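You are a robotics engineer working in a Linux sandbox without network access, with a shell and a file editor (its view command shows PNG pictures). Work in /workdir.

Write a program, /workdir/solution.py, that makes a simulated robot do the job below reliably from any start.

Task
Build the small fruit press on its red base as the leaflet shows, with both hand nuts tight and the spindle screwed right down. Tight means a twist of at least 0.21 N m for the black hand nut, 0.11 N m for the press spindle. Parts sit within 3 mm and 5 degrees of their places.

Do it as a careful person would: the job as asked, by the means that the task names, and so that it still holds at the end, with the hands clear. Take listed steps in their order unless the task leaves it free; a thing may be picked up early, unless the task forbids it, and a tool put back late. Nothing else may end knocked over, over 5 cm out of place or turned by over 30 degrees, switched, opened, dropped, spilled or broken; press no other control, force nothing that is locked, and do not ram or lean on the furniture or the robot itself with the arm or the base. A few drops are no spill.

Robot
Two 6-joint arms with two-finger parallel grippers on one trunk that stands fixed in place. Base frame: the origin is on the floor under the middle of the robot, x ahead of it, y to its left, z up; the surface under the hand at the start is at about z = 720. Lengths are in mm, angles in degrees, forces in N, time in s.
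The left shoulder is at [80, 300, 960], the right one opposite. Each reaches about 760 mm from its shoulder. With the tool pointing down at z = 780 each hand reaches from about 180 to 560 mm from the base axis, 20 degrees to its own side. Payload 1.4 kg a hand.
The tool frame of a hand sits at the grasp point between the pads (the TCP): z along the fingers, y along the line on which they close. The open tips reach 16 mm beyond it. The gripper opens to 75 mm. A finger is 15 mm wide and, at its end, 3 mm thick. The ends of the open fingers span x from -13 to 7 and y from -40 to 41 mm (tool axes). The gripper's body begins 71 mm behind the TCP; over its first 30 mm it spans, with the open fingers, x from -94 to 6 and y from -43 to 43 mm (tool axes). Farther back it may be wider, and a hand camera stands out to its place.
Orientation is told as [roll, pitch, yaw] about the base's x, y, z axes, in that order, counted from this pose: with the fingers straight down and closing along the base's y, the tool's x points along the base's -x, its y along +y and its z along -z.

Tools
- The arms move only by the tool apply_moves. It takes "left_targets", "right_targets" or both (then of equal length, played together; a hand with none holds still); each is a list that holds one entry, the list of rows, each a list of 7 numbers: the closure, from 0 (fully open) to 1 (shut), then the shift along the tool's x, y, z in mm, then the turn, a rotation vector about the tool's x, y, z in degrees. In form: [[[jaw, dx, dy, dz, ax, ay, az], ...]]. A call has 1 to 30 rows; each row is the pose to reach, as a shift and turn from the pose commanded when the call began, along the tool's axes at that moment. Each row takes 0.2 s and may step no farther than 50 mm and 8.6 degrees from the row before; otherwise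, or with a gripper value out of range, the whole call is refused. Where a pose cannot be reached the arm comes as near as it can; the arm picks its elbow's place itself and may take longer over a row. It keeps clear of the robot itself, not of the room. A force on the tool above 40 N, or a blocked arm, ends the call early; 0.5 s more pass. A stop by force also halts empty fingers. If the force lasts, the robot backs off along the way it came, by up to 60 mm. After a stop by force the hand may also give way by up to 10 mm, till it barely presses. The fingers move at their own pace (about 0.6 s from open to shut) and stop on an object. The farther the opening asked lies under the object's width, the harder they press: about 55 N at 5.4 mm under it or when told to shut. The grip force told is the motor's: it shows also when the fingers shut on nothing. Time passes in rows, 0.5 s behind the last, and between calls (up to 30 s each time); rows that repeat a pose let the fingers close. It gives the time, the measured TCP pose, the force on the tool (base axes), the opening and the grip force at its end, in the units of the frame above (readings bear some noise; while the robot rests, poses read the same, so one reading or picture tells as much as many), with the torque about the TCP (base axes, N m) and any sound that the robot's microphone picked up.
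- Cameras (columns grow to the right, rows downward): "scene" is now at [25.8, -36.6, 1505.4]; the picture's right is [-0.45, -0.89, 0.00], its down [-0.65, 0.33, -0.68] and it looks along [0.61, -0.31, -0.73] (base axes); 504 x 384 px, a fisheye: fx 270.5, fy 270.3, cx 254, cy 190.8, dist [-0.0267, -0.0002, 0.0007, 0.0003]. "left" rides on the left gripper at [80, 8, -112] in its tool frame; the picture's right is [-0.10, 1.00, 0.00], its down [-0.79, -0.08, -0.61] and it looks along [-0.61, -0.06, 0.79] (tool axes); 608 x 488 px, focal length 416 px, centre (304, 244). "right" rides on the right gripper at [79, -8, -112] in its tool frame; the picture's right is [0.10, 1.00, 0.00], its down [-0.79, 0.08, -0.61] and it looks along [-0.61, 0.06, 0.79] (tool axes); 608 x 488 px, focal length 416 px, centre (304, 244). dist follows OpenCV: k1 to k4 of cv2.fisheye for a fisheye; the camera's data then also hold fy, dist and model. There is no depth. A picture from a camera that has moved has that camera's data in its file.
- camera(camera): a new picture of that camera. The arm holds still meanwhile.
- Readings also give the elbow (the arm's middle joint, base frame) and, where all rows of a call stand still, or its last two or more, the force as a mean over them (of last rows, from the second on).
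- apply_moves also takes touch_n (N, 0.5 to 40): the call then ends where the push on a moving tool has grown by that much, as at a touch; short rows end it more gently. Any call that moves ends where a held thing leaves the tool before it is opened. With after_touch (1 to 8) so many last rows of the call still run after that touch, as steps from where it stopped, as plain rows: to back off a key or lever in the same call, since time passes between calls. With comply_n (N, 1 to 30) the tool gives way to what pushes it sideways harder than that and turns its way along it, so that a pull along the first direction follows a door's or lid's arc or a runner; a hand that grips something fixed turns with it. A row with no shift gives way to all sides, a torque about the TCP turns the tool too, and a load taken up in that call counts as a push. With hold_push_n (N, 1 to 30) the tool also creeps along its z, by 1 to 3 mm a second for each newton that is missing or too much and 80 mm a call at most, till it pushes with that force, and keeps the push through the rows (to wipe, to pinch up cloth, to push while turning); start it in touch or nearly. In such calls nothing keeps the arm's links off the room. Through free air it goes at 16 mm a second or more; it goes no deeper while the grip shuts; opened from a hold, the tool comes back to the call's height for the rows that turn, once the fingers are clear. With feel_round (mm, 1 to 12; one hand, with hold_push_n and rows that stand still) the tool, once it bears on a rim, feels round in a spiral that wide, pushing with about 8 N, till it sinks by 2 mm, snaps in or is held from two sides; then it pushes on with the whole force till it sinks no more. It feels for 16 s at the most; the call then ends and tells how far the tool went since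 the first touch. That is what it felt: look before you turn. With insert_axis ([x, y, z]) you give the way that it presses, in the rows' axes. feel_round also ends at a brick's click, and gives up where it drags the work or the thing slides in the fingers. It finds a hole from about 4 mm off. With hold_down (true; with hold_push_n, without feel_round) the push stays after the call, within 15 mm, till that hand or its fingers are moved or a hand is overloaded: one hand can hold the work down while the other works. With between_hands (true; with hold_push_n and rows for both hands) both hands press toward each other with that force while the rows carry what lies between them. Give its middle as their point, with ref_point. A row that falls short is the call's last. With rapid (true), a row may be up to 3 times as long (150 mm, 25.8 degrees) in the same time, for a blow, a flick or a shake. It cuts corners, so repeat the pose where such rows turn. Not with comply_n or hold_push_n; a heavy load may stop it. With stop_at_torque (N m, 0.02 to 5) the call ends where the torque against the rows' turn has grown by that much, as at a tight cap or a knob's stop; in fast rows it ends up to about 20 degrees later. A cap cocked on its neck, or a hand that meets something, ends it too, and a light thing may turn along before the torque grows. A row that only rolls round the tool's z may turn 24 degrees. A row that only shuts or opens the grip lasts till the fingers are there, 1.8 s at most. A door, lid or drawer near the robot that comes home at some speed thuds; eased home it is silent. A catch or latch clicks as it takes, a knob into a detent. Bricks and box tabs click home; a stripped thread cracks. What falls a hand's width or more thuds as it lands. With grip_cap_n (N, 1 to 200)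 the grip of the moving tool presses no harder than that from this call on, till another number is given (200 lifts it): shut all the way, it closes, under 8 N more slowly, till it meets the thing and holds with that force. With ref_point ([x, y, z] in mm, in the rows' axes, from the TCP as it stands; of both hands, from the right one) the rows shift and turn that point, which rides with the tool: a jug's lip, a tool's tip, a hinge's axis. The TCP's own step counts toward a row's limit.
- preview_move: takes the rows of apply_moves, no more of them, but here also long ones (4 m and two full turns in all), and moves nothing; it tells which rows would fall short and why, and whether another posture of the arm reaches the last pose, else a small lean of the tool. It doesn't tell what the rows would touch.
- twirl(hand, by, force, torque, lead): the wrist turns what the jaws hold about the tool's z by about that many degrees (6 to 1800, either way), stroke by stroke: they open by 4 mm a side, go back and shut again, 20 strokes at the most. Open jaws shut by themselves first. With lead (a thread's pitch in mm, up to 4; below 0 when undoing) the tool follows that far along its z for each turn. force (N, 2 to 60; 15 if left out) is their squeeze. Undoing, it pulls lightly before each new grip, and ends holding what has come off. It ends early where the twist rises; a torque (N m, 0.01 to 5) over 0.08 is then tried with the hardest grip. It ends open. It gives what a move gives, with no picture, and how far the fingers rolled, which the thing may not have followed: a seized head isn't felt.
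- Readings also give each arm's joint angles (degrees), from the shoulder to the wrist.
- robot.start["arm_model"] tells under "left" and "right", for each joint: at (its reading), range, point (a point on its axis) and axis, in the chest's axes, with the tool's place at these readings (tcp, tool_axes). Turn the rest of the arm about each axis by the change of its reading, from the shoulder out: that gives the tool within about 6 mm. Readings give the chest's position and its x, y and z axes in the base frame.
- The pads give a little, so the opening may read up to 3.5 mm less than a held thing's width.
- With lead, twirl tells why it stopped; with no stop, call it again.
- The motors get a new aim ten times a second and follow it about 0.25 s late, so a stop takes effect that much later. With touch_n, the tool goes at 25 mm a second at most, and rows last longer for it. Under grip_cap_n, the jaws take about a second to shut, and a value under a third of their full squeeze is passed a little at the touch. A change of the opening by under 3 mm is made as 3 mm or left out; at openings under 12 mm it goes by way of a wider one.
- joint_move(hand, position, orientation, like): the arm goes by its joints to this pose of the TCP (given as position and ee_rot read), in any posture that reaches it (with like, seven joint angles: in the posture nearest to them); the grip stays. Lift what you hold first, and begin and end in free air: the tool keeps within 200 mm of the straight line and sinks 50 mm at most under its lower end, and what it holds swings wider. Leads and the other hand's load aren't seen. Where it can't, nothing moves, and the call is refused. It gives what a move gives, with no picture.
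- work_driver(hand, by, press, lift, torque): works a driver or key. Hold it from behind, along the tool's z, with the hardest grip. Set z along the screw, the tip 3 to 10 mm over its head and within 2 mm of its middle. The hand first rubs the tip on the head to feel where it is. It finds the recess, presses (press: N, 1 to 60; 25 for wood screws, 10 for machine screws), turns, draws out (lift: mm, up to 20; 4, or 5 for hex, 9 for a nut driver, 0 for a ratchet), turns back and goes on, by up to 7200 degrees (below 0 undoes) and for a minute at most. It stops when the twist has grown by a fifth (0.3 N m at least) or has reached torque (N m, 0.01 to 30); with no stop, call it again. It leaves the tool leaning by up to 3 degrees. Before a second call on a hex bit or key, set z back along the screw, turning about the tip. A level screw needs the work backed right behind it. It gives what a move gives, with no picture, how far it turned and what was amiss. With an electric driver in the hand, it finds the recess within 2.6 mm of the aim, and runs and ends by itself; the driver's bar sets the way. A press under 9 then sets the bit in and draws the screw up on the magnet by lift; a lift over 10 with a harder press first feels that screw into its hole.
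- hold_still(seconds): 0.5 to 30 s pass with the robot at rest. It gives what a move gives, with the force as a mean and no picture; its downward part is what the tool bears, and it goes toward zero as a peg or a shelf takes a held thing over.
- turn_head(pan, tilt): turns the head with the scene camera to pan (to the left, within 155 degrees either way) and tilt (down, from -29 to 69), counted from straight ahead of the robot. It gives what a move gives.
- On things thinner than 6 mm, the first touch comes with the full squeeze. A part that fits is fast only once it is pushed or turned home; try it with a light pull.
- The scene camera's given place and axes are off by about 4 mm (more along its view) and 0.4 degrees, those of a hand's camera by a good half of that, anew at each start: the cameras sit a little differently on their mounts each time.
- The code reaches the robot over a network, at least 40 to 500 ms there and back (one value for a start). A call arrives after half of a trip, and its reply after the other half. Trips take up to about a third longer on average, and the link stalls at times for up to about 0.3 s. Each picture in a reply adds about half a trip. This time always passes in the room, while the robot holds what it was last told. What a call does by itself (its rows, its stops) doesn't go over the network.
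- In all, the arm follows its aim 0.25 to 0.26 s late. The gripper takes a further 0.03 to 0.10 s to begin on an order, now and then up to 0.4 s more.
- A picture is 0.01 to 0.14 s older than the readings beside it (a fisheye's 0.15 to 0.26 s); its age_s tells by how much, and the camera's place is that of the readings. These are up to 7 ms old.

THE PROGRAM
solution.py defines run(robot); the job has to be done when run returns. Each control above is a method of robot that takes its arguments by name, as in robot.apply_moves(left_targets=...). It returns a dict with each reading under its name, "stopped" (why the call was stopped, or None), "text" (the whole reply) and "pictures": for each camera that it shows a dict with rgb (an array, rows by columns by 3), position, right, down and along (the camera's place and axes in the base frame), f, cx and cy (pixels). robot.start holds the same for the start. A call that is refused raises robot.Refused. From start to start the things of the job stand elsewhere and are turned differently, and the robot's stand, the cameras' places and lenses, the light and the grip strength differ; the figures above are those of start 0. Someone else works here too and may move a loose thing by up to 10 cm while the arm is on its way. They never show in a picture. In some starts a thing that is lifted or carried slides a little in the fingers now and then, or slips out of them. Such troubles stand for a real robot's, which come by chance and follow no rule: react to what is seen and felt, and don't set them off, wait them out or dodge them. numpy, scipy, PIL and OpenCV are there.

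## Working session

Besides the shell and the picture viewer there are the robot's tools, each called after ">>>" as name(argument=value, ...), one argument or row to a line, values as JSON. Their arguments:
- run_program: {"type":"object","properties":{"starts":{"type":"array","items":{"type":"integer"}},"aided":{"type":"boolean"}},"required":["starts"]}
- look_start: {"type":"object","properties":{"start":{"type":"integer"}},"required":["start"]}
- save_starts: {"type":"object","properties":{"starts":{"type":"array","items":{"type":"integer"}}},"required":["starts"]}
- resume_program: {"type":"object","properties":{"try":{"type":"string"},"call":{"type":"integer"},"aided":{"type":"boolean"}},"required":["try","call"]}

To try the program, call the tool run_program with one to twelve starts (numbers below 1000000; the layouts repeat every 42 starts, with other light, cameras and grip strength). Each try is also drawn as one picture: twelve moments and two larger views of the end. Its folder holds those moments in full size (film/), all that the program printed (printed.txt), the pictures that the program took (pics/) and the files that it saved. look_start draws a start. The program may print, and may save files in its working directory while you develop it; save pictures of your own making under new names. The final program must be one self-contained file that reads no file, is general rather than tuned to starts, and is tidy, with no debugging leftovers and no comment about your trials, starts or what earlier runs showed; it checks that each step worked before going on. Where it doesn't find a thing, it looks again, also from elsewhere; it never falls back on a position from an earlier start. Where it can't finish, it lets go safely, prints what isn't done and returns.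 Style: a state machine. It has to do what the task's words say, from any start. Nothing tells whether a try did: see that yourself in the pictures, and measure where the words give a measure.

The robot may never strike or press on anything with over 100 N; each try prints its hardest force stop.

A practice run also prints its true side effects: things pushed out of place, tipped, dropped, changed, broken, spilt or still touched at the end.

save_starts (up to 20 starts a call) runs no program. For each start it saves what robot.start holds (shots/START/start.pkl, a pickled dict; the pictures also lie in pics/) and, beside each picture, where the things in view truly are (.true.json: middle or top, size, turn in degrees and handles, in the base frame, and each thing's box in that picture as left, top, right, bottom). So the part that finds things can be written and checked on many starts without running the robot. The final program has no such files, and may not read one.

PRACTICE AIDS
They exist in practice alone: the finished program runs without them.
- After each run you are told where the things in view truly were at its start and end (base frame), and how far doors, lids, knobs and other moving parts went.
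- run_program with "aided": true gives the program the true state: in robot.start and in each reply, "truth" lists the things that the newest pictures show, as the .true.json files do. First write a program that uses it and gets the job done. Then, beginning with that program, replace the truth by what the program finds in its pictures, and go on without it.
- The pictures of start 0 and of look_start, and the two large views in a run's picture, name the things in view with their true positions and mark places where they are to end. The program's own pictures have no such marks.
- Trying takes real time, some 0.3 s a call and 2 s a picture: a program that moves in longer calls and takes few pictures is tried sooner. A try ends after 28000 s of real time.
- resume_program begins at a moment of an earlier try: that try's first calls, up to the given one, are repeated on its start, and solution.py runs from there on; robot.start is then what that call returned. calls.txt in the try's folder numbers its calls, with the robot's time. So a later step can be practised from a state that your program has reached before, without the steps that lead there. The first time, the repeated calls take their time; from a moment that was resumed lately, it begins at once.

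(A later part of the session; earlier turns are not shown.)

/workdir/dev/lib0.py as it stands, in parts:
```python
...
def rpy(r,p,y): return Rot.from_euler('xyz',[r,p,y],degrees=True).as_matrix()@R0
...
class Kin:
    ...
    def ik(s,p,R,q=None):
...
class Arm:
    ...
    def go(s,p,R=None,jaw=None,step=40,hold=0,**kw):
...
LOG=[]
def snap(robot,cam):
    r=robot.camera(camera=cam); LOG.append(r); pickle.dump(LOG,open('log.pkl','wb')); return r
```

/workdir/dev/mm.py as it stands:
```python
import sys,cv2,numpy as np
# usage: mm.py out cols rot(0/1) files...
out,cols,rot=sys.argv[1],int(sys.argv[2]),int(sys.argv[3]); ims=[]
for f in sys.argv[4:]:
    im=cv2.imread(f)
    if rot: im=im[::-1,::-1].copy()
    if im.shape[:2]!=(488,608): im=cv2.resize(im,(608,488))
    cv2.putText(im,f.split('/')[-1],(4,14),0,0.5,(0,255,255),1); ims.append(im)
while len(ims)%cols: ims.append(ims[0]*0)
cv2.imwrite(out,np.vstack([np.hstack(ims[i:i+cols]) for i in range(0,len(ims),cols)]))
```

>>> run_program(
  starts=[0],
  aided=true,
)

```text
start 0: the program ran to its end; ended at 31 s after 20 calls; force stops 0; side effects: none; picture: runs/006_start0/film.png
truly, at the start (base frame, mm): brass thrust cap middle [391.0, 213.0, 733.0], turned -81.0 degrees; oak stave middle [388.0, 108.0, 778.0], turned 3.0 degrees; oak stave middle [431.0, 110.0, 778.0], turned 3.0 degrees; iron hoop middle [404.0, -368.0, 730.0], turned -100.0 degrees; oak stave middle [474.0, 112.0, 778.0], turned 3.0 degrees; oak stave middle [517.0, 114.0, 778.0], turned 3.0 degrees; wooden plunger middle [575.0, -355.0, 789.0], turned -92.0 degrees; oak stave middle [383.0, -233.0, 778.0], turned 1.0 degrees; oak stave middle [426.0, -232.0, 778.0], turned 1.0 degrees; oak stave middle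 [560.0, 116.0, 778.0], turned 3.0 degrees; oak stave middle [469.0, -231.0, 778.0], turned 1.0 degrees; oak stave middle [512.0, -230.0, 778.0], turned 1.0 degrees; oak stave middle [340.0, -234.0, 778.0], turned 1.0 degrees; red crossbar middle [316.0, -37.0, 729.0], turned -95.0 degrees; black hand nut middle [452.0, 211.0, 736.0], turned -81.0 degrees; black hand nut middle [505.0, 244.0, 736.0], turned -81.0 degrees
truly, at the end (base frame, mm): brass thrust cap middle [391.0, 213.0, 733.0], turned -81.0 degrees; oak stave middle [388.0, 108.0, 778.0], turned 3.0 degrees; oak stave middle [431.0, 110.0, 778.0], turned 3.0 degrees; iron hoop middle [404.0, -368.0, 730.0], turned -100.0 degrees; oak stave middle [474.0, 112.0, 778.0], turned 3.0 degrees; oak stave middle [517.0, 114.0, 778.0], turned 3.0 degrees; wooden plunger middle [575.0, -355.0, 789.0], turned -92.0 degrees; oak stave middle [383.0, -233.0, 778.0], turned 1.0 degrees; oak stave middle [426.0, -232.0, 778.0], turned 1.0 degrees; oak stave middle [560.0, 116.0, 778.0], turned 3.0 degrees; oak stave middle [469.0, -231.0, 778.0], turned 1.0 degrees; oak stave middle [512.0, -230.0, 778.0], turned 1.0 degrees; oak stave middle [340.0, -234.0, 778.0], turned 1.0 degrees; red crossbar middle [316.0, -37.0, 729.0], turned -95.0 degrees; black hand nut middle [452.0, 211.0, 736.0], turned -81.0 degrees; black hand nut middle [505.0, 244.0, 736.0], turned -81.0 degrees
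right cmd [ 240. -480. 1030.] err [-2.4 -0.7 -0.9] [-0.5  0.7 -0.2] [-2.3, 2.9, -2.3]
left cmd [ 330.  250. 1030.] err [0.7 0.9 0.3] [-0.3  0.4 -0.2] [1.7, -0.8, 1.8]
left cmd [ 570.  100. 1000.] err [1.  3.4 2.4] [-0.2 -0.4  0.4] [-9.6, 3.5, -5.1]
unreachable [640.  80. 980.]
unreachable [630.  30. 975.]
left cmd [640.  80. 915.] err [-2.3  0.5  1.4] [0.1 0.4 0.1] [-0.4, -0.4, 0.5]
unreachable [620.   0. 930.]
unreachable [630. 100. 860.]
left cmd [560. 120. 960.] err [ 0.9 -1.  -1.9] [-0.1  0.1 -0.2] [9.0, -4.3, 3.4]
left cmd [400. 230. 950.] err [ 1.8 -0.5 -0.4] [-0.1 -0.2 -0. ] [0.6, -0.8, 0.0]
left cmd [400. 190. 850.] err [0.5 1.6 1.8] [ 0.  -0.1  0.2] [0.9, 0.3, 0.5]
left cmd [430. 175. 820.] err [-2.4  0.8  0.6] [0.1 0.3 0.1] [-2.8, -0.1, 0.0]
left cmd [340. 215. 770.] err [ 1.9 -0.6  1.6] [-0.2 -0.6 -0.2] [-0.1, -0.2, 0.1]
left cmd [530. 260. 830.] err [-0.5  0.3  0.9] [ 0.1 -0.1  0.3] [-7.2, -0.2, -0.6]
left cmd [400. 300. 950.] err [ 0.3 -0.3 -2.9] [-0.2  0.3 -0.2] [-0.1, -0.5, -1.6]
right cmd [ 450. -300. 1030.] err [-1.  -1.1  0.5] [0.2 0.1 0.1] [-5.9, -0.6, -3.7]
right cmd [ 570. -150. 1000.] err [-0.6 -0.8  1.9] [ 0.3 -0.2 -0. ] [-6.4, -3.0, -2.4]
unreachable [ 650. -130.  980.]
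right cmd [ 650. -130.  915.] err [-0.3  2.2 -1.1] [ 0.2 -0.   0.1] [1.8, 1.0, -0.8]
unreachable [ 640. -130.  860.]
```

```bash
cd /workdir; ls runs/006_start0/pics/*.png; python3 - <<'E'
import cv2,glob,numpy as np
L=sorted(glob.glob('runs/006_start0/pics/*left.png'))[1:]; R=sorted(glob.glob('runs/006_start0/pics/*right.png'))[1:]
a=[cv2.imread(f)[::-1,::-1] for f in (L[0],R[0])]
a=[cv2.resize(i[150:],None,fx=2.4,fy=2.4,interpolation=cv2.INTER_CUBIC) for i in a]
cv2.imwrite('dev/m.png',np.vstack(a))
E
python3 dev/mm.py dev/m2.png 2 1 $(ls runs/006_start0/pics/*left.png | sed -n 3,6p)
```

```text
runs/006_start0/pics/000_left.png
runs/006_start0/pics/000_right.png
runs/006_start0/pics/000_scene.png
runs/006_start0/pics/006_left.png
runs/006_start0/pics/011_left.png
runs/006_start0/pics/013_left.png
runs/006_start0/pics/016_left.png
runs/006_start0/pics/018_left.png
runs/006_start0/pics/025_right.png
```

View /workdir/dev/m.png

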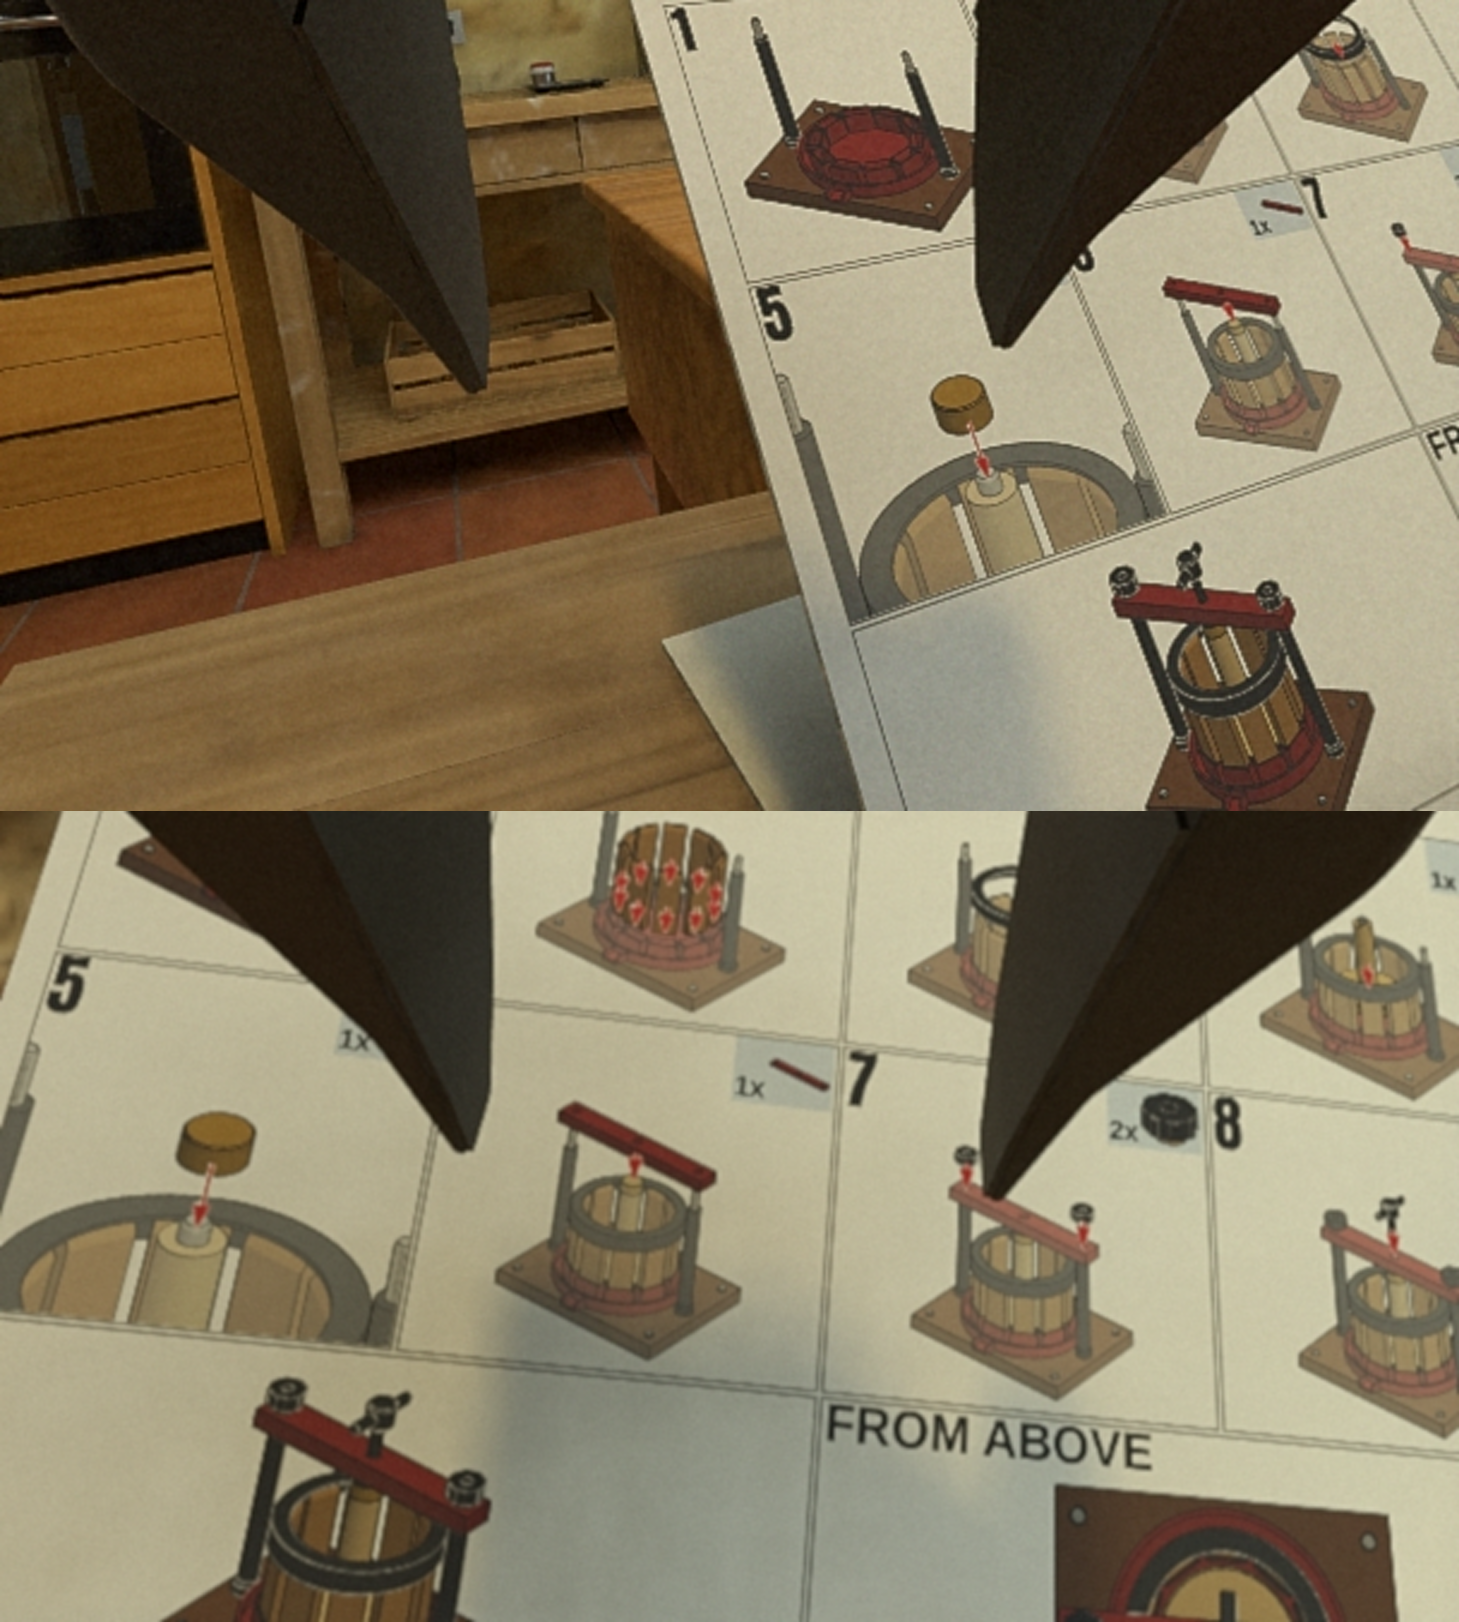

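View /workdir/dev/m2.png

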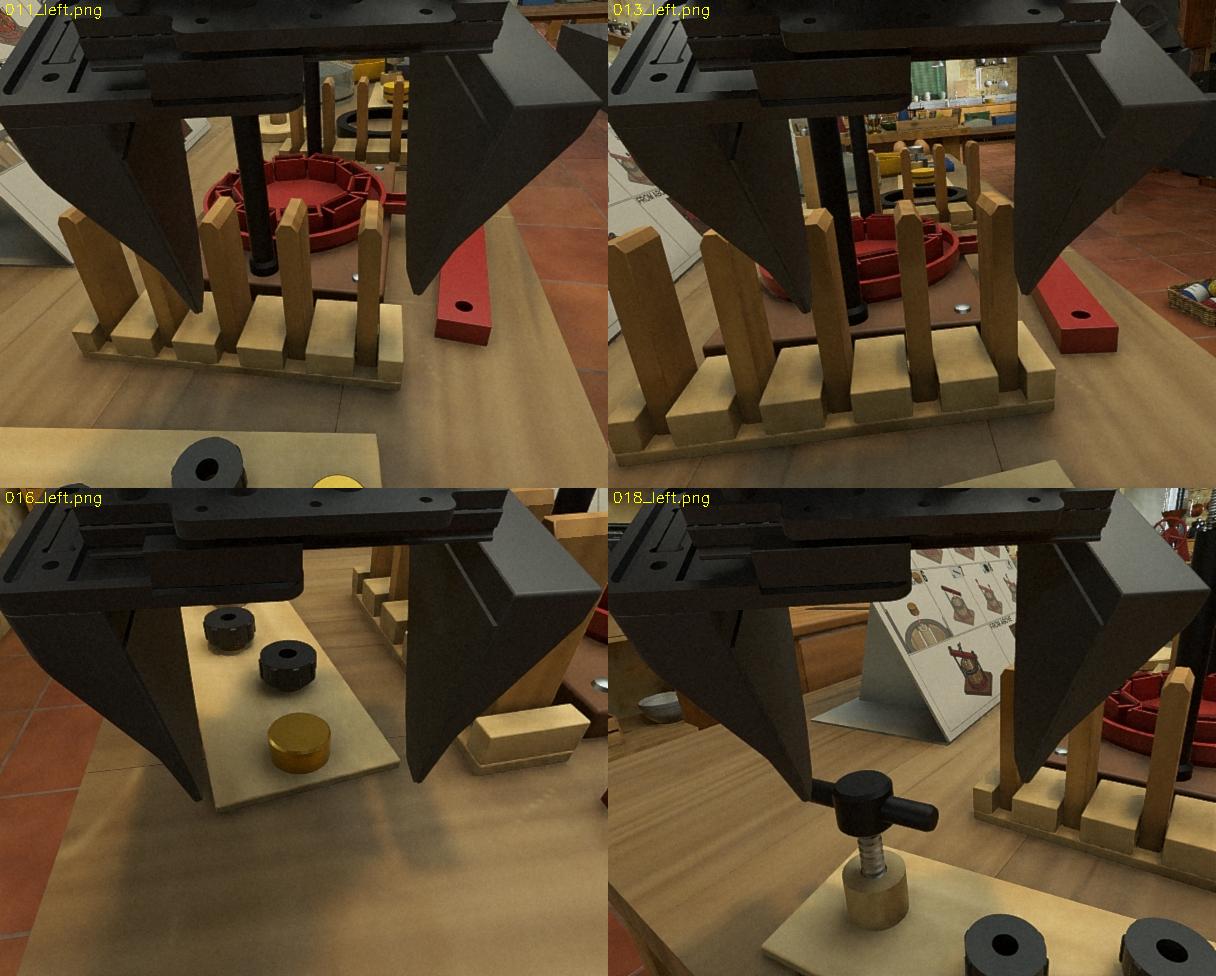

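```bash
cd /workdir; cat > dev/zoom.py <<'E'
import sys,cv2,numpy as np
# zoom.py out scale gamma file x0 y0 x1 y1 [file ...]   (coords in 180deg-rotated picture)
out,sc,g=sys.argv[1],float(sys.argv[2]),float(sys.argv[3]); a=sys.argv[4:]; ims=[]
for i in range(0,len(a),5):
    im=cv2.imread(a[i])[::-1,::-1]; x0,y0,x1,y1=map(int,a[i+1:i+5])
    c=cv2.resize(im[y0:y1,x0:x1],None,fx=sc,fy=sc,interpolation=cv2.INTER_CUBIC)
    ims.append((255*(c/255.)**g).astype(np.uint8))
h=max(i.shape[0] for i in ims)
cv2.imwrite(out,np.hstack([np.pad(i,((0,h-i.shape[0]),(0,4),(0,0))) for i in ims]))
E
python3 dev/zoom.py dev/m.png 4 0.7 runs/006_start0/pics/013_left.png 260 180 450 430 runs/005_start0/pics/025_left.png 430 250 608 488
```

```text
(no output)
```

View /workdir/dev/m.png

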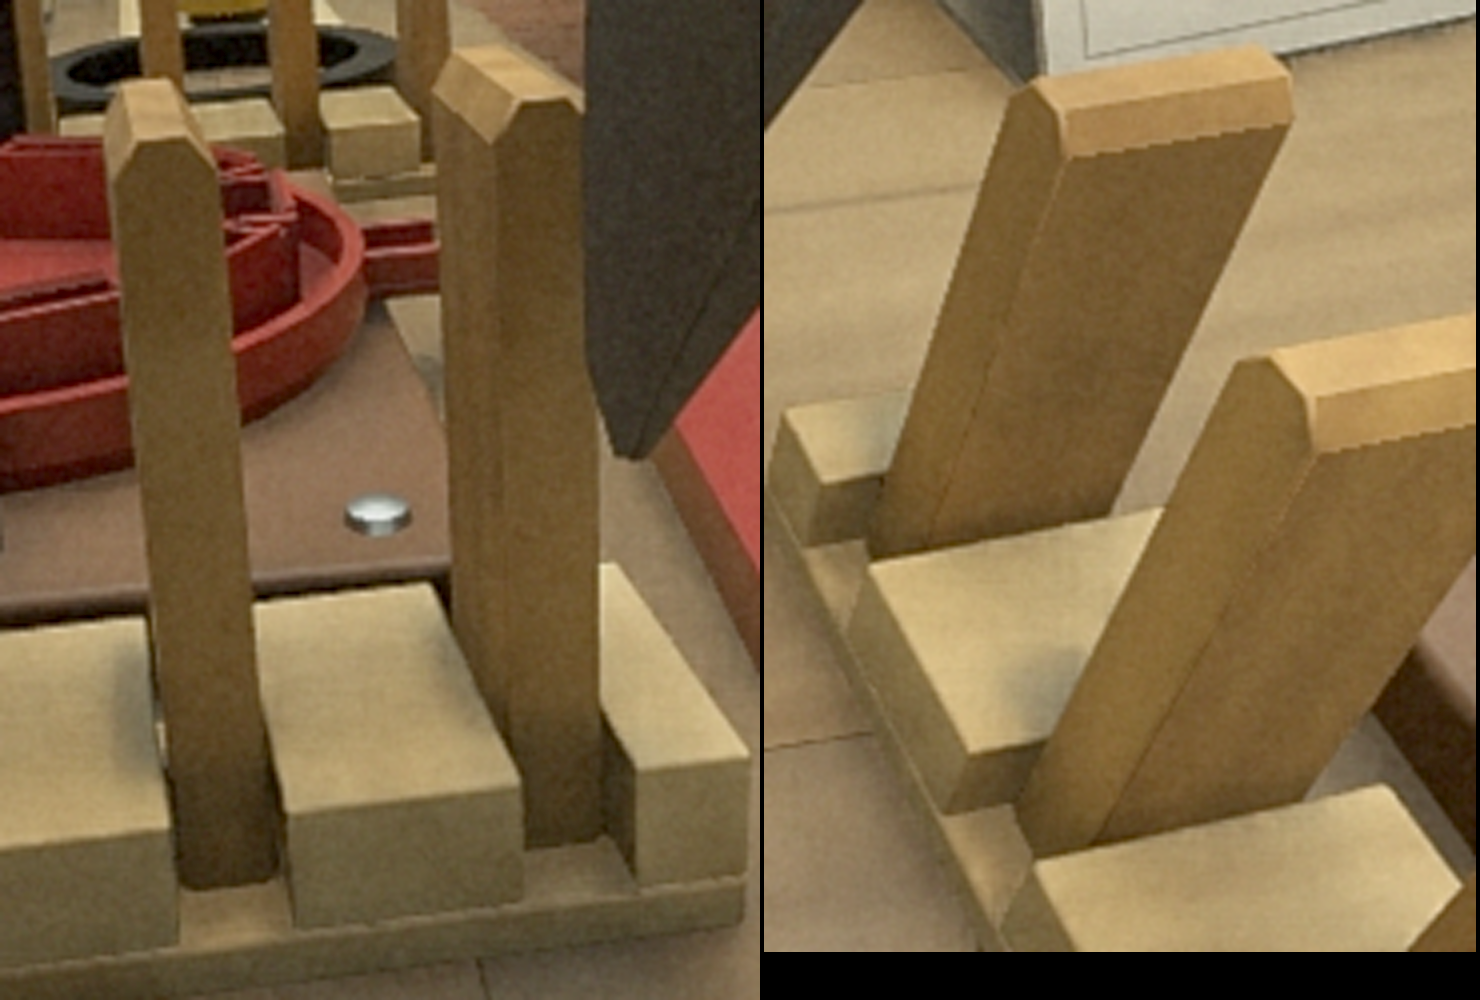

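```bash
cd /workdir
python3 - <<'E'
import pickle
for i in range(0,40,4):
    s=pickle.load(open(f'/workdir/shots/{i}/start.pkl','rb'))
    print(i,[(k,v['f'],v['cx'],v['cy'],v['rgb'].shape[:2],v.get('dist')) for k,v in s['pictures'].items()],s['chest position'])
E
cat > dev/ba0.py <<'E'
import json,numpy as np
from scipy.optimize import least_squares
from scipy.spatial.transform import Rotation as Rot
obs={'033_right':dict(sFR=(205,389),sBR=(272,236),sBL=(72,180),tR=(213,141),hR=(218,178),fR=(238,303),cFR=(217,415),cBR=(292,226),r0=(282,404),r1=(301,338),r2=(320,278),r3=(333,234)),
'036_right':dict(sFL=(140,356),sBL=(252,242),sBR=(451,350),tR=(530,292),hR=(503,321),fR=(416,420),fL=(205,293),cFL=(113,362),cBL=(250,228),xL=(49,423),l0=(33,272),l1=(89,231)),
'038_right':dict(sFL=(100,384),sFR=(437,437),cFL=(66,411),cFR=(461,465),fL=(146,287),fR=(428,333)),
'040_right':dict(xL=(62,331),xC=(226,371),xR=(397,414),sFL=(133,240),sBR=(419,148),x1=(53,302),x2=(21,347),x3=(424,393)),
'018_left':dict(sBL=(174,379),sBR=(345,255),sFR=(470,336),tL=(167,279),hL=(180,313),fL=(228,440),fR=(400,290),xR=(563,430),cBL=(148,378),cFR=(495,342)),
'020_left':dict(sBL=(320,349),sBR=(510,273),tL=(393,250),hL=(389,290),fL=(367,425),l4=(233,303),l3=(254,345),l2=(283,408),cBL=(297,342))}
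names=['bx','by','yaw','sx','sy','sz','cx','cy','cz','py','tz','hz','fz','xh']
p0=[475,-55,0,65,105,738,80,120,736,105,910,880,742,105]
def pts(p):
    d=dict(zip(names,p)); R=Rot.from_euler('z',d['yaw'],degrees=True).as_matrix(); o=np.array([d['bx'],d['by'],0]); P={}
    for a,i in (('F',-1),('B',1)):
        for b,j in (('L',1),('R',-1)):
            P['s'+a+b]=o+R@[i*d['sx'],j*d['sy'],d['sz']]; P['c'+a+b]=o+R@[i*d['cx'],j*d['cy'],d['cz']]
            for k in 'thf': P[k+b]=o+R@[0,j*d['py'],d[k+'z']]
    for i in range(5): P[f'r{i}']=np.array([340+43*i,-234+i,828]); P[f'l{i}']=np.array([388+43*i,108+2*i,828])
    R=Rot.from_euler('z',-5,degrees=True).as_matrix(); o=np.array([316,-37,738])
    for k,v in dict(xL=(0,d['xh']),xC=(0,0),xR=(0,-d['xh']),x1=(17,122),x2=(-17,122),x3=(17,-122)).items(): P[k]=o+R@[*v,0]
    return P
cams={k:json.load(open(f'../runs/005_start0/pics/{k}.json')) for k in obs}
def res(x):
    P=pts(x[:len(names)]); r=[]
    for i,(k,o) in enumerate(obs.items()):
        c=cams[k]; e=x[len(names)+6*i:][:6]; R=Rot.from_rotvec(e[3:],degrees=True).as_matrix()@np.array([c['right'],c['down'],c['along']]).T
        for n,(u,v) in o.items():
            q=R.T@(P[n]-c['position']-e[:3]); r+=[q[0]/q[2]*c['f']+303.5-(607-u),q[1]/q[2]*c['f']+243.5-(487-v)]
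        r+=list(e/np.array([10,10,10,5,5,5]))
    return np.array(r)
s=least_squares(res,np.r_[p0,np.zeros(36)],loss='soft_l1')
print(dict(zip(names,np.round(s.x,1).tolist())),np.std(s.fun),np.abs(s.fun).max())
for i,k in enumerate(obs): print(k,np.round(s.x[len(names)+6*i:][:6],1))
np.save('ba0.npy',s.x)
E
cd dev; python3 ba0.py
```

```text
0 [('scene', 270.5, 254.0, 190.8, (384, 504), array([-0.0267, -0.0002,  0.0007,  0.0003])), ('right', 415.7, 304.0, 244.0, (488, 608), None), ('left', 415.7, 304.0, 244.0, (488, 608), None)] [0.1, 0.2, 959.8]
4 [('scene', 270.5, 254.0, 190.8, (384, 504), array([-0.0267, -0.0002,  0.0007,  0.0003])), ('right', 415.7, 304.0, 244.0, (488, 608), None), ('left', 415.7, 304.0, 244.0, (488, 608), None)] [-0.0, -0.1, 960.0]
8 [('scene', 270.5, 254.0, 190.8, (384, 504), array([-0.0267, -0.0002,  0.0007,  0.0003])), ('right', 415.7, 304.0, 244.0, (488, 608), None), ('left', 415.7, 304.0, 244.0, (488, 608), None)] [0.1, 0.0, 960.0]
12 [('scene', 270.5, 254.0, 190.8, (384, 504), array([-0.0267, -0.0002,  0.0007,  0.0003])), ('right', 415.7, 304.0, 244.0, (488, 608), None), ('left', 415.7, 304.0, 244.0, (488, 608), None)] [-0.1, -0.2, 960.0]
16 [('scene', 270.5, 254.0, 190.8, (384, 504), array([-0.0267, -0.0002,  0.0007,  0.0003])), ('right', 415.7, 304.0, 244.0, (488, 608), None), ('left', 415.7, 304.0, 244.0, (488, 608), None)] [-0.1, -0.2, 960.1]
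20 [('scene', 270.5, 254.0, 190.8, (384, 504), array([-0.0267, -0.0002,  0.0007,  0.0003])), ('right', 415.7, 304.0, 244.0, (488, 608), None), ('left', 415.7, 304.0, 244.0, (488, 608), None)] [-0.0, -0.1, 960.0]
24 [('scene', 270.5, 254.0, 190.8, (384, 504), array([-0.0267, -0.0002,  0.0007,  0.0003])), ('right', 415.7, 304.0, 244.0, (488, 608), None), ('left', 415.7, 304.0, 244.0, (488, 608), None)] [-0.3, -0.0, 960.0]
28 [('scene', 270.5, 254.0, 190.8, (384, 504), array([-0.0267, -0.0002,  0.0007,  0.0003])), ('right', 415.7, 304.0, 244.0, (488, 608), None), ('left', 415.7, 304.0, 244.0, (488, 608), None)] [-0.1, 0.0, 960.0]
32 [('scene', 270.5, 254.0, 190.8, (384, 504), array([-0.0267, -0.0002,  0.0007,  0.0003])), ('right', 415.7, 304.0, 244.0, (488, 608), None), ('left', 415.7, 304.0, 244.0, (488, 608), None)] [-0.1, 0.0, 960.0]
36 [('scene', 270.5, 254.0, 190.8, (384, 504), array([-0.0267, -0.0002,  0.0007,  0.0003])), ('right', 415.7, 304.0, 244.0, (488, 608), None), ('left', 415.7, 304.0, 244.0, (488, 608), None)] [0.0, 0.2, 960.2]
{'bx': 469.6, 'by': -59.4, 'yaw': -5.1, 'sx': 77.8, 'sy': 110.1, 'sz': 727.7, 'cx': 94.7, 'cy': 125.5, 'cz': 724.5, 'py': 107.2, 'tz': 905.9, 'hz': 878.8, 'fz': 727.6, 'xh': 106.8} 4.453751263367085 34.11450316771723
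033_right [-40.9   8.3  -8.5  -2.7  -0.6  -5.2]
036_right [-19.9  16.1  -8.3  -5.   -1.   -4.8]
038_right [-9.9 12.7 -8.9 -4.5 -0.6 -4.1]
040_right [31.5 -4.6  8.1 -4.5  5.3  1.6]
018_left [ 6.7 19.3 -9.9  0.2 -1.3 -7.4]
020_left [  9.2  21.6 -14.   -0.1  -1.8  -8.2]
```

```bash
cd /workdir/dev; cat >> ba0.py <<'E'
j=0
for k,o in obs.items():
    print(k,{n:np.round(s.fun[j+2*i:j+2*i+2]).astype(int).tolist() for i,n in enumerate(o) if np.abs(s.fun[j+2*i:j+2*i+2]).max()>2.5}); j+=2*len(o)+6
E
python3 ba0.py | tail -6
```

```text
033_right {'sFR': [-1, 4], 'sBL': [-2, -7], 'tR': [0, 3], 'hR': [-1, 4], 'fR': [-1, 3], 'cBR': [3, -3], 'r0': [-5, -22], 'r1': [0, -10], 'r2': [8, -7], 'r3': [12, 0]}
036_right {'xL': [0, -6], 'l0': [-1, 5], 'l1': [7, 5]}
038_right {'cFR': [-1, -6], 'fR': [3, 6]}
040_right {'sFL': [5, 0], 'sBR': [-14, -6], 'x2': [-2, -4]}
018_left {'fR': [0, -3], 'xR': [8, 34]}
020_left {'l4': [8, 0], 'l3': [1, -3], 'l2': [-5, 4]}
```

```bash
cd /workdir/dev; sed -i 's/r0=(282,404),r1=(301,338),r2=(320,278),r3=(333,234)/r1=(282,404),r2=(301,338),r3=(320,278),r4=(333,234)/' ba0.py; python3 ba0.py
```

```text
{'bx': 476.4, 'by': -57.8, 'yaw': -0.1, 'sx': 76.7, 'sy': 109.2, 'sz': 739.3, 'cx': 92.9, 'cy': 124.1, 'cz': 737.9, 'py': 106.0, 'tz': 921.9, 'hz': 895.2, 'fz': 741.2, 'xh': 106.0} 1.261262543322262 6.4100124225315085
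033_right [ 2.9  2.9  8.2 -4.   1.9  0.8]
036_right [ 2.5  0.8  4.3 -4.7  0.1  0.7]
038_right [-5.3  8.   0.1 -5.7 -1.6  0.4]
040_right [ 8.6 -1.7  0.7 -5.1  0.1  1.4]
018_left [ 7.6  4.8  4.1  0.8 -0.2 -2.5]
020_left [ 4.1  7.7  0.2  0.6 -0.7 -3.2]
033_right {'r1': [0, -4], 'r4': [0, 4]}
036_right {'l0': [-6, 2]}
038_right {'sFL': [0, -3], 'cFR': [-1, -3], 'fR': [4, 5]}
040_right {'x2': [0, -3]}
018_left {'cFR': [0, 3]}
020_left {'l3': [-1, -4]}
```

```bash
cd /workdir/dev; cat > rect.py <<'E'
import json,numpy as np,cv2
from scipy.spatial.transform import Rotation as Rot
x=np.load('ba0.npy'); keys=['033_right','036_right','038_right','040_right','018_left','020_left']; out=[]
for k in ['038_right','018_left']:
    c=json.load(open(f'../runs/005_start0/pics/{k}.json')); e=x[14+6*keys.index(k):][:6]
    R=Rot.from_rotvec(e[3:],degrees=True).as_matrix()@np.array([c['right'],c['down'],c['along']]).T
    im=cv2.imread(f'../runs/005_start0/pics/{k}.png')
    g=np.arange(-100,100,0.25); Y,X=np.meshgrid(-g,-g)
    P=np.stack([X+x[0],Y+x[1],X*0+760],-1); q=(P-c['position']-e[:3])@R
    w=cv2.remap(im,(q[...,0]/q[...,2]*c['f']+303.5).astype('f4'),(q[...,1]/q[...,2]*c['f']+243.5).astype('f4'),cv2.INTER_CUBIC)
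    w=(255*(w/255.)**0.7).astype('u1')
    for i in range(0,800,40): cv2.line(w,(i,396),(i,404),(0,255,255),1); cv2.line(w,(396,i),(404,i),(0,255,255),1)
    out.append(w)
cv2.imwrite('m.png',np.hstack(out))
E
python3 rect.py
```

```text
(no output)
```

View /workdir/dev/m.png

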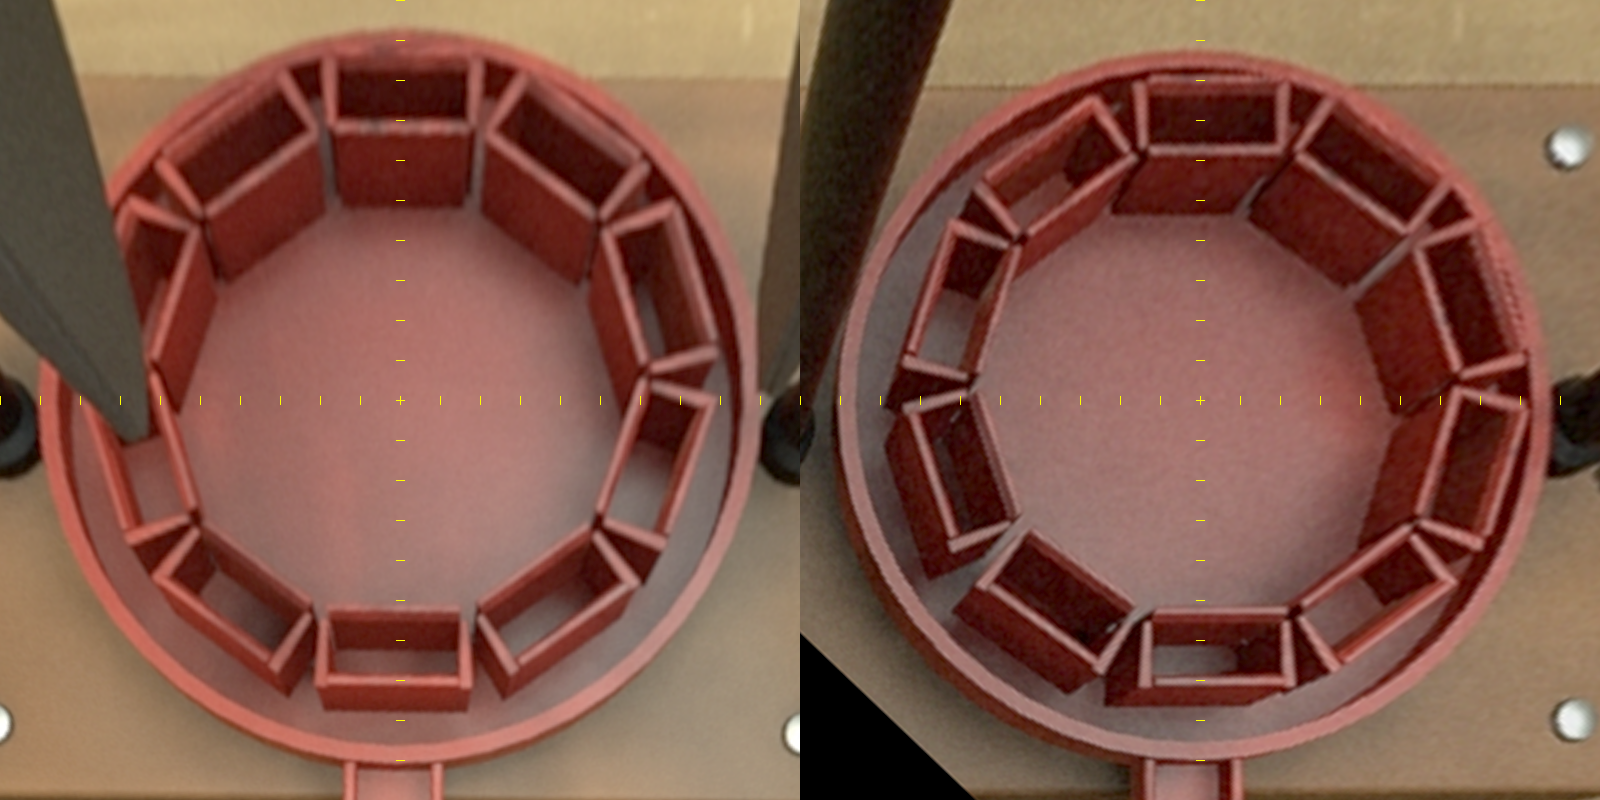

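```bash
cd /workdir; cat dev/lib0.py > solution.py; cat >> solution.py <<'E'
def aim(target,dist,tilt,yaw,roll=0):
    R=Rot.from_euler('z',yaw,degrees=True).as_matrix()@rpy(roll,-tilt,0)
    d=R@np.array([-0.42,0,0.907])
    return np.array(target)-d*dist-R@np.array([80,0,-112]),R
def run(robot):
    rng=np.random.default_rng(1)
    A={'left':Arm(robot,'left'),'right':Arm(robot,'right')}
    LOG.append(robot.start)
    A['right'].go([240,-480,1030],rpy(0,0,0)); A['left'].go([240,480,1030],rpy(0,0,0))
    robot.turn_head(pan=-5,tilt=58); snap(robot,'scene')
    for side,sg in (('left',1),('right',-1)):
        a=A[side]; a.go([330,sg*200,1000],rpy(0,-10,0)); n=0
        while n<22:
            p,R=aim([476+rng.uniform(-30,30),-58+rng.uniform(-30,30),770],rng.uniform(290,400),rng.uniform(-10,35),-sg*rng.uniform(-25,85),rng.uniform(-12,12))
            q,e=a.k.ik(p,R)
            if p[2]<955 or e>0.5 or np.min(np.minimum(q-a.k.rng[:,0],a.k.rng[:,1]-q))<5 or q[2]<25: continue
            a.go(p,R,jaw=[0,0,0.3,0.6,0.85,0,1][n%7],hold=2); snap(robot,side); n+=1
        a.go([330,sg*200,1000],rpy(0,-10,0),jaw=0); a.go([240,sg*480,1030],rpy(0,0,0))
    A['left'].go([350,130,1000],rpy(0,-30,-60))
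    for p,o in [([390,-60,930],(0,0,-20)),([390,-60,930],(0,0,70)),([370,-80,930],(0,-30,0))]:
        A['right'].go([330,-200,1000],rpy(0,0,0))
        A['right'].go(np.array(p)+[0,0,40],rpy(*o)); snap(robot,'left');snap(robot,'scene')
E
```

```text
(no output)
```

>>> run_program(
  starts=[0,1],
  aided=true,
)

```text
start 0: the program ran to its end; ended at 157 s after 110 calls; force stops 0; side effects: none; picture: runs/007_start0/film.png
truly, at the start (base frame, mm): brass thrust cap middle [391.0, 213.0, 733.0], turned -81.0 degrees; oak stave middle [388.0, 108.0, 778.0], turned 3.0 degrees; oak stave middle [431.0, 110.0, 778.0], turned 3.0 degrees; iron hoop middle [404.0, -368.0, 730.0], turned -100.0 degrees; oak stave middle [474.0, 112.0, 778.0], turned 3.0 degrees; oak stave middle [517.0, 114.0, 778.0], turned 3.0 degrees; wooden plunger middle [575.0, -355.0, 789.0], turned -92.0 degrees; oak stave middle [383.0, -233.0, 778.0], turned 1.0 degrees; oak stave middle [426.0, -232.0, 778.0], turned 1.0 degrees; oak stave middle [560.0, 116.0, 778.0], turned 3.0 degrees; oak stave middle [469.0, -231.0, 778.0], turned 1.0 degrees; oak stave middle [512.0, -230.0, 778.0], turned 1.0 degrees; oak stave middle [340.0, -234.0, 778.0], turned 1.0 degrees; red crossbar middle [316.0, -37.0, 729.0], turned -95.0 degrees; black hand nut middle [452.0, 211.0, 736.0], turned -81.0 degrees; black hand nut middle [505.0, 244.0, 736.0], turned -81.0 degrees
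truly, at the end (base frame, mm): brass thrust cap middle [391.0, 213.0, 733.0], turned -81.0 degrees; oak stave middle [388.0, 108.0, 778.0], turned 3.0 degrees; oak stave middle [431.0, 110.0, 778.0], turned 3.0 degrees; iron hoop middle [404.0, -368.0, 730.0], turned -100.0 degrees; oak stave middle [474.0, 112.0, 778.0], turned 3.0 degrees; oak stave middle [517.0, 114.0, 778.0], turned 3.0 degrees; wooden plunger middle [575.0, -355.0, 789.0], turned -92.0 degrees; oak stave middle [383.0, -233.0, 778.0], turned 1.0 degrees; oak stave middle [426.0, -232.0, 778.0], turned 1.0 degrees; oak stave middle [560.0, 116.0, 778.0], turned 3.0 degrees; oak stave middle [469.0, -231.0, 778.0], turned 1.0 degrees; oak stave middle [512.0, -230.0, 778.0], turned 1.0 degrees; oak stave middle [340.0, -234.0, 778.0], turned 1.0 degrees; red crossbar middle [316.0, -37.0, 729.0], turned -95.0 degrees; black hand nut middle [505.0, 244.0, 736.0], turned -81.0 degrees; stave rack middle [426.0, -232.0, 733.0], turned -89.0 degrees
939536] err [ 0.9 -0.7  0.9] [ 0.1 -0.2 -0. ] [-2.1, -0.8, -1.0]
right cmd [ 373.54558306 -117.84134488  963.82148905] err [ 0.5  0.3 -1.5] [-0.6  0.2 -0.1] [1.5, 1.4, 0.8]
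right cmd [ 422.17190232 -128.89530417  965.85669595] err [ 0.3 -0.6  0.5] [ 0.  -0.5 -0.2] [-1.7, -1.6, -1.1]
right cmd [334.19461417  20.26374374 968.25309584] err [ 0.5 -0.9  0.5] [0.2 0.1 0.1] [-0.9, -1.1, 0.1]
right cmd [ 391.25838067 -136.08532564  979.11486993] err [-0.1 -0.5  1.2] [-0.2 -0.4 -0.1] [-1.2, -1.2, -0.1]
right cmd [309.00612566 -20.40699323 971.5471449 ] err [ 0.2 -0.8  0.1] [0.2 0.1 0.2] [0.8, 0.2, -0.1]
right cmd [ 326.88247642 -152.76770444  983.75679791] err [ 2.2  0.2 -0.6] [-0.2 -0.1 -0. ] [0.6, 1.7, -0.1]
right cmd [ 367.2968207  -139.54212148  955.5279266 ] err [-0.7 -0.9  1.1] [-0.1 -0.3 -0.2] [-1.5, 0.5, -0.4]
right cmd [ 408.84463438 -172.45546296  988.62866072] err [ 0.4 -0.1  0.3] [ 0.1 -0.4 -0. ] [-1.1, -0.1, -0.7]
right cmd [ 397.9692543  -111.86958487  997.49059807] err [1.3 0.2 1.1] [ 0.4 -0.2 -0.3] [6.1, 3.4, 2.7]
right cmd [363.9537246  -87.34291642 993.54829962] err [ 1.2 -0.2 -1.9] [-0.3  0.6  0.2] [1.5, 0.2, 0.3]
right cmd [ 370.27503782 -108.33375802  960.82871096] err [ 1.   0.2 -1.7] [-0.3  0.3 -0.2] [1.3, 1.3, 0.4]
right cmd [ 411.45701258 -199.51008747  989.10531861] err [-0.8  0.7  0.6] [-0.2 -0.3  0.1] [-1.6, -0.4, -0.7]
right cmd [ 429.55291288 -178.027968    957.83190511] err [-0.5  0.  -2. ] [-0.1  0.5 -0.3] [-3.2, -2.2, -1.4]
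right cmd [ 365.95408006 -141.18797776  977.34775271] err [ 2.7  0.3 -1.2] [0.2 0.3 0.2] [2.2, 0.4, 0.6]
right cmd [ 439.05017268 -228.30289219  972.20336267] err [ 0.3 -1.2  0.6] [-0.3 -0.2 -0.1] [-1.5, 0.3, -0.9]
right cmd [ 357.89117494 -193.56270547  957.5449609 ] err [ 0.6 -0.8  0.1] [ 0.3  0.5 -0.1] [1.3, -0.3, 0.3]
right cmd [ 330. -200. 1000.] err [ 0.7 -0.4 -0.7] [ 0.1 -0.3  0.2] [-2.4, -2.5, -3.2]
right cmd [ 240. -480. 1030.] err [ 1.  -0.4 -1. ] [-0.  -0.2 -0.2] [-2.5, 4.0, -2.5]
left cmd [ 350.  130. 1000.] err [-1.5  1.7 -1. ] [0.3 0.4 0.3] [-3.9, 1.9, -2.3]
right cmd [ 330. -200. 1000.] err [-1.6  2.   0.6] [ 0.9  0.4 -0. ] [-3.5, -1.0, -1.7]
right cmd [390. -60. 970.] err [2.5 0.5 0.5] [ 0.4 -0.6  0. ] [-6.8, -4.1, -3.3]
right cmd [ 330. -200. 1000.] err [ 0.2 -0.4  0.2] [-0.4  0.5 -0.2] [4.1, 0.7, 1.8]
unreachable [390. -60. 970.]
right cmd [ 330. -200. 1000.] err [ 0.2 -0.1  0.1] [-0.4  0.5 -0.2] [1.9, 0.5, 0.9]
right cmd [370. -80. 970.] err [-0.5 -0.3  2.8] [ 0.2 -0.   0.1] [-3.0, -3.0, -1.9]

start 1: the program ran to its end; ended at 162 s after 110 calls; force stops 0; side effects: none; picture: runs/007_start1/film.png
truly, at the start (base frame, mm): brass thrust cap middle [329.0, 237.0, 733.0], turned -96.0 degrees; oak stave middle [425.0, 122.0, 778.0], turned 1.0 degrees; oak stave middle [468.0, 122.0, 778.0], turned 1.0 degrees; iron hoop middle [391.0, -374.0, 730.0], turned -76.0 degrees; oak stave middle [511.0, 123.0, 778.0], turned 1.0 degrees; oak stave middle [554.0, 123.0, 778.0], turned 1.0 degrees; wooden plunger middle [551.0, -329.0, 789.0], turned -90.0 degrees; oak stave middle [432.0, -236.0, 778.0], turned 0.0 degrees; oak stave middle [475.0, -236.0, 778.0], turned 0.0 degrees; oak stave middle [597.0, 123.0, 778.0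], turned 1.0 degrees; oak stave middle [518.0, -236.0, 778.0], turned 0.0 degrees; oak stave middle [561.0, -236.0, 778.0], turned 0.0 degrees; oak stave middle [389.0, -236.0, 778.0], turned 0.0 degrees; red crossbar middle [327.0, -67.0, 729.0], turned -89.0 degrees; black hand nut middle [387.0, 219.0, 736.0], turned -96.0 degrees; black hand nut middle [447.0, 237.0, 736.0], turned -96.0 degrees
truly, at the end (base frame, mm): brass thrust cap middle [329.0, 237.0, 733.0], turned -96.0 degrees; oak stave middle [425.0, 122.0, 778.0], turned 1.0 degrees; oak stave middle [468.0, 122.0, 778.0], turned 1.0 degrees; iron hoop middle [391.0, -374.0, 730.0], turned -76.0 degrees; oak stave middle [511.0, 123.0, 778.0], turned 1.0 degrees; oak stave middle [554.0, 123.0, 778.0], turned 1.0 degrees; wooden plunger middle [551.0, -329.0, 789.0], turned -90.0 degrees; oak stave middle [432.0, -236.0, 778.0], turned 0.0 degrees; oak stave middle [475.0, -236.0, 778.0], turned 0.0 degrees; oak stave middle [597.0, 123.0, 778.0], turned 1.0 degrees; oak stave middle [518.0, -236.0, 778.0], turned 0.0 degrees; oak stave middle [561.0, -236.0, 778.0], turned 0.0 degrees; oak stave middle [389.0, -236.0, 778.0], turned 0.0 degrees; red crossbar middle [327.0, -67.0, 729.0], turned -89.0 degrees; black hand nut middle [387.0, 219.0, 736.0], turned -96.0 degrees; black hand nut middle [447.0, 237.0, 736.0], turned -96.0 degrees
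626 966.61939536] err [ 1.9 -0.   0.7] [ 0.2 -0.5  0.2] [-1.4, -1.5, 0.0]
right cmd [ 373.54558306 -117.84134488  963.82148905] err [ 0.7  1.  -1. ] [-0.4  0.2 -0.3] [0.3, 0.6, -0.5]
right cmd [ 422.17190232 -128.89530417  965.85669595] err [0.8 0.9 0.6] [-0.2 -0.6 -0.2] [-1.1, -0.1, -0.5]
right cmd [334.19461417  20.26374374 968.25309584] err [-0.5  0.9  1.9] [ 0.6 -0.   0.3] [-0.6, -1.6, -0.4]
right cmd [ 391.25838067 -136.08532564  979.11486993] err [2.4 1.9 0.6] [-0.1 -0.5 -0.4] [-1.4, -0.7, -0.6]
right cmd [309.00612566 -20.40699323 971.5471449 ] err [1.4 0.4 1.5] [0.5 0.1 0.1] [0.4, -0.2, 0.2]
right cmd [ 326.88247642 -152.76770444  983.75679791] err [ 1.1  0.7 -1.9] [-0.1 -0.2 -0.3] [0.4, 0.4, 0.0]
right cmd [ 367.2968207  -139.54212148  955.5279266 ] err [-3.7 -1.5 -0.8] [-0.1  0.3 -0.4] [-2.6, -0.3, 0.1]
right cmd [ 408.84463438 -172.45546296  988.62866072] err [-1.6 -0.5  0.4] [-0.3 -0.3  0.1] [-1.9, -0.3, -1.6]
right cmd [ 397.9692543  -111.86958487  997.49059807] err [0.7 1.1 1.4] [ 0.4  0.2 -0.1] [-1.4, -1.0, -1.0]
right cmd [363.9537246  -87.34291642 993.54829962] err [-0.2 -0.7 -0.2] [-0.1  0.6  0.2] [1.3, 0.8, 0.4]
right cmd [ 370.27503782 -108.33375802  960.82871096] err [ 1.5  0.5 -0. ] [-0.5  0.4 -0.3] [1.2, 0.4, 1.3]
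right cmd [ 411.45701258 -199.51008747  989.10531861] err [ 0.  -2.1  2.3] [-0.2 -0.2 -0.3] [-2.4, -0.7, -0.8]
right cmd [ 429.55291288 -178.027968    957.83190511] err [-0.7  1.1 -0.6] [-0.2  0.7 -0.2] [2.4, -0.4, 0.8]
right cmd [ 365.95408006 -141.18797776  977.34775271] err [ 1.1 -0.2 -1.1] [0.3 0.3 0.4] [1.1, -0.5, 0.8]
right cmd [ 439.05017268 -228.30289219  972.20336267] err [ 1.  -1.6 -0.6] [-0.2 -0.2 -0.5] [-2.7, 0.6, -0.7]
right cmd [ 357.89117494 -193.56270547  957.5449609 ] err [ 0.4  0.5 -0.1] [0.1 0.4 0. ] [1.6, -0.9, 0.7]
right cmd [ 330. -200. 1000.] err [-0.7  1.6 -0.8] [ 0.3 -0.2  0.4] [-1.7, -0.9, -1.9]
right cmd [ 240. -480. 1030.] err [ 1.7 -0.8 -0.3] [ 0.1 -0.3 -0.1] [-3.4, 3.6, -3.6]
left cmd [ 350.  130. 1000.] err [-0.2  2.5  1.3] [0.2 0.4 0.6] [-1.0, -0.2, 0.8]
right cmd [ 330. -200. 1000.] err [-2.4  0.6  4.6] [1.1 0.6 0.1] [-4.9, -1.4, -4.1]
right cmd [390. -60. 970.] err [ 0.8 -0.3 -0.1] [ 0.6 -0.1  0.2] [-8.0, -4.7, -3.1]
right cmd [ 330. -200. 1000.] err [ 3.3 -1.9 -2.6] [-0.   0.3  0.1] [5.5, 2.3, 2.8]
unreachable [390. -60. 970.]
right cmd [ 330. -200. 1000.] err [ 3.2 -1.6 -2.9] [-0.   0.3  0.1] [3.0, 1.3, 0.8]
right cmd [370. -80. 970.] err [-0.7 -4.   0.2] [ 0.3 -0.   0.2] [2.6, 1.9, 0.6]
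```

```bash
cd /workdir; python3 - <<'E'
import pickle,cv2,numpy as np
L=pickle.load(open('runs/007_start1/log.pkl','rb'))
print(len(L))
im=lambda i,c:np.ascontiguousarray((255*(L[i]['pictures'][c]['rgb'][::-1,::-1,::-1]/255.)**0.7).astype('u1'))
a=[im(i,'left') for i in (4,5,6,8,46,50)]
print([L[i]['left_opening'] for i in (4,5,6,8)])
cv2.imwrite('dev/m.png',np.vstack([np.hstack(a[:3]),np.hstack(a[3:])]))
s=[cv2.resize(L[i]['pictures']['scene']['rgb'][20:260,60:400,::-1],None,fx=2.5,fy=2.5,interpolation=cv2.INTER_CUBIC) for i in (47,49)]
cv2.imwrite('dev/m2.png',np.hstack(s))
E
```

```text
52Traceback (most recent call last):
  File "<stdin>", line 6, in <module>
KeyError: 'left_opening'
```

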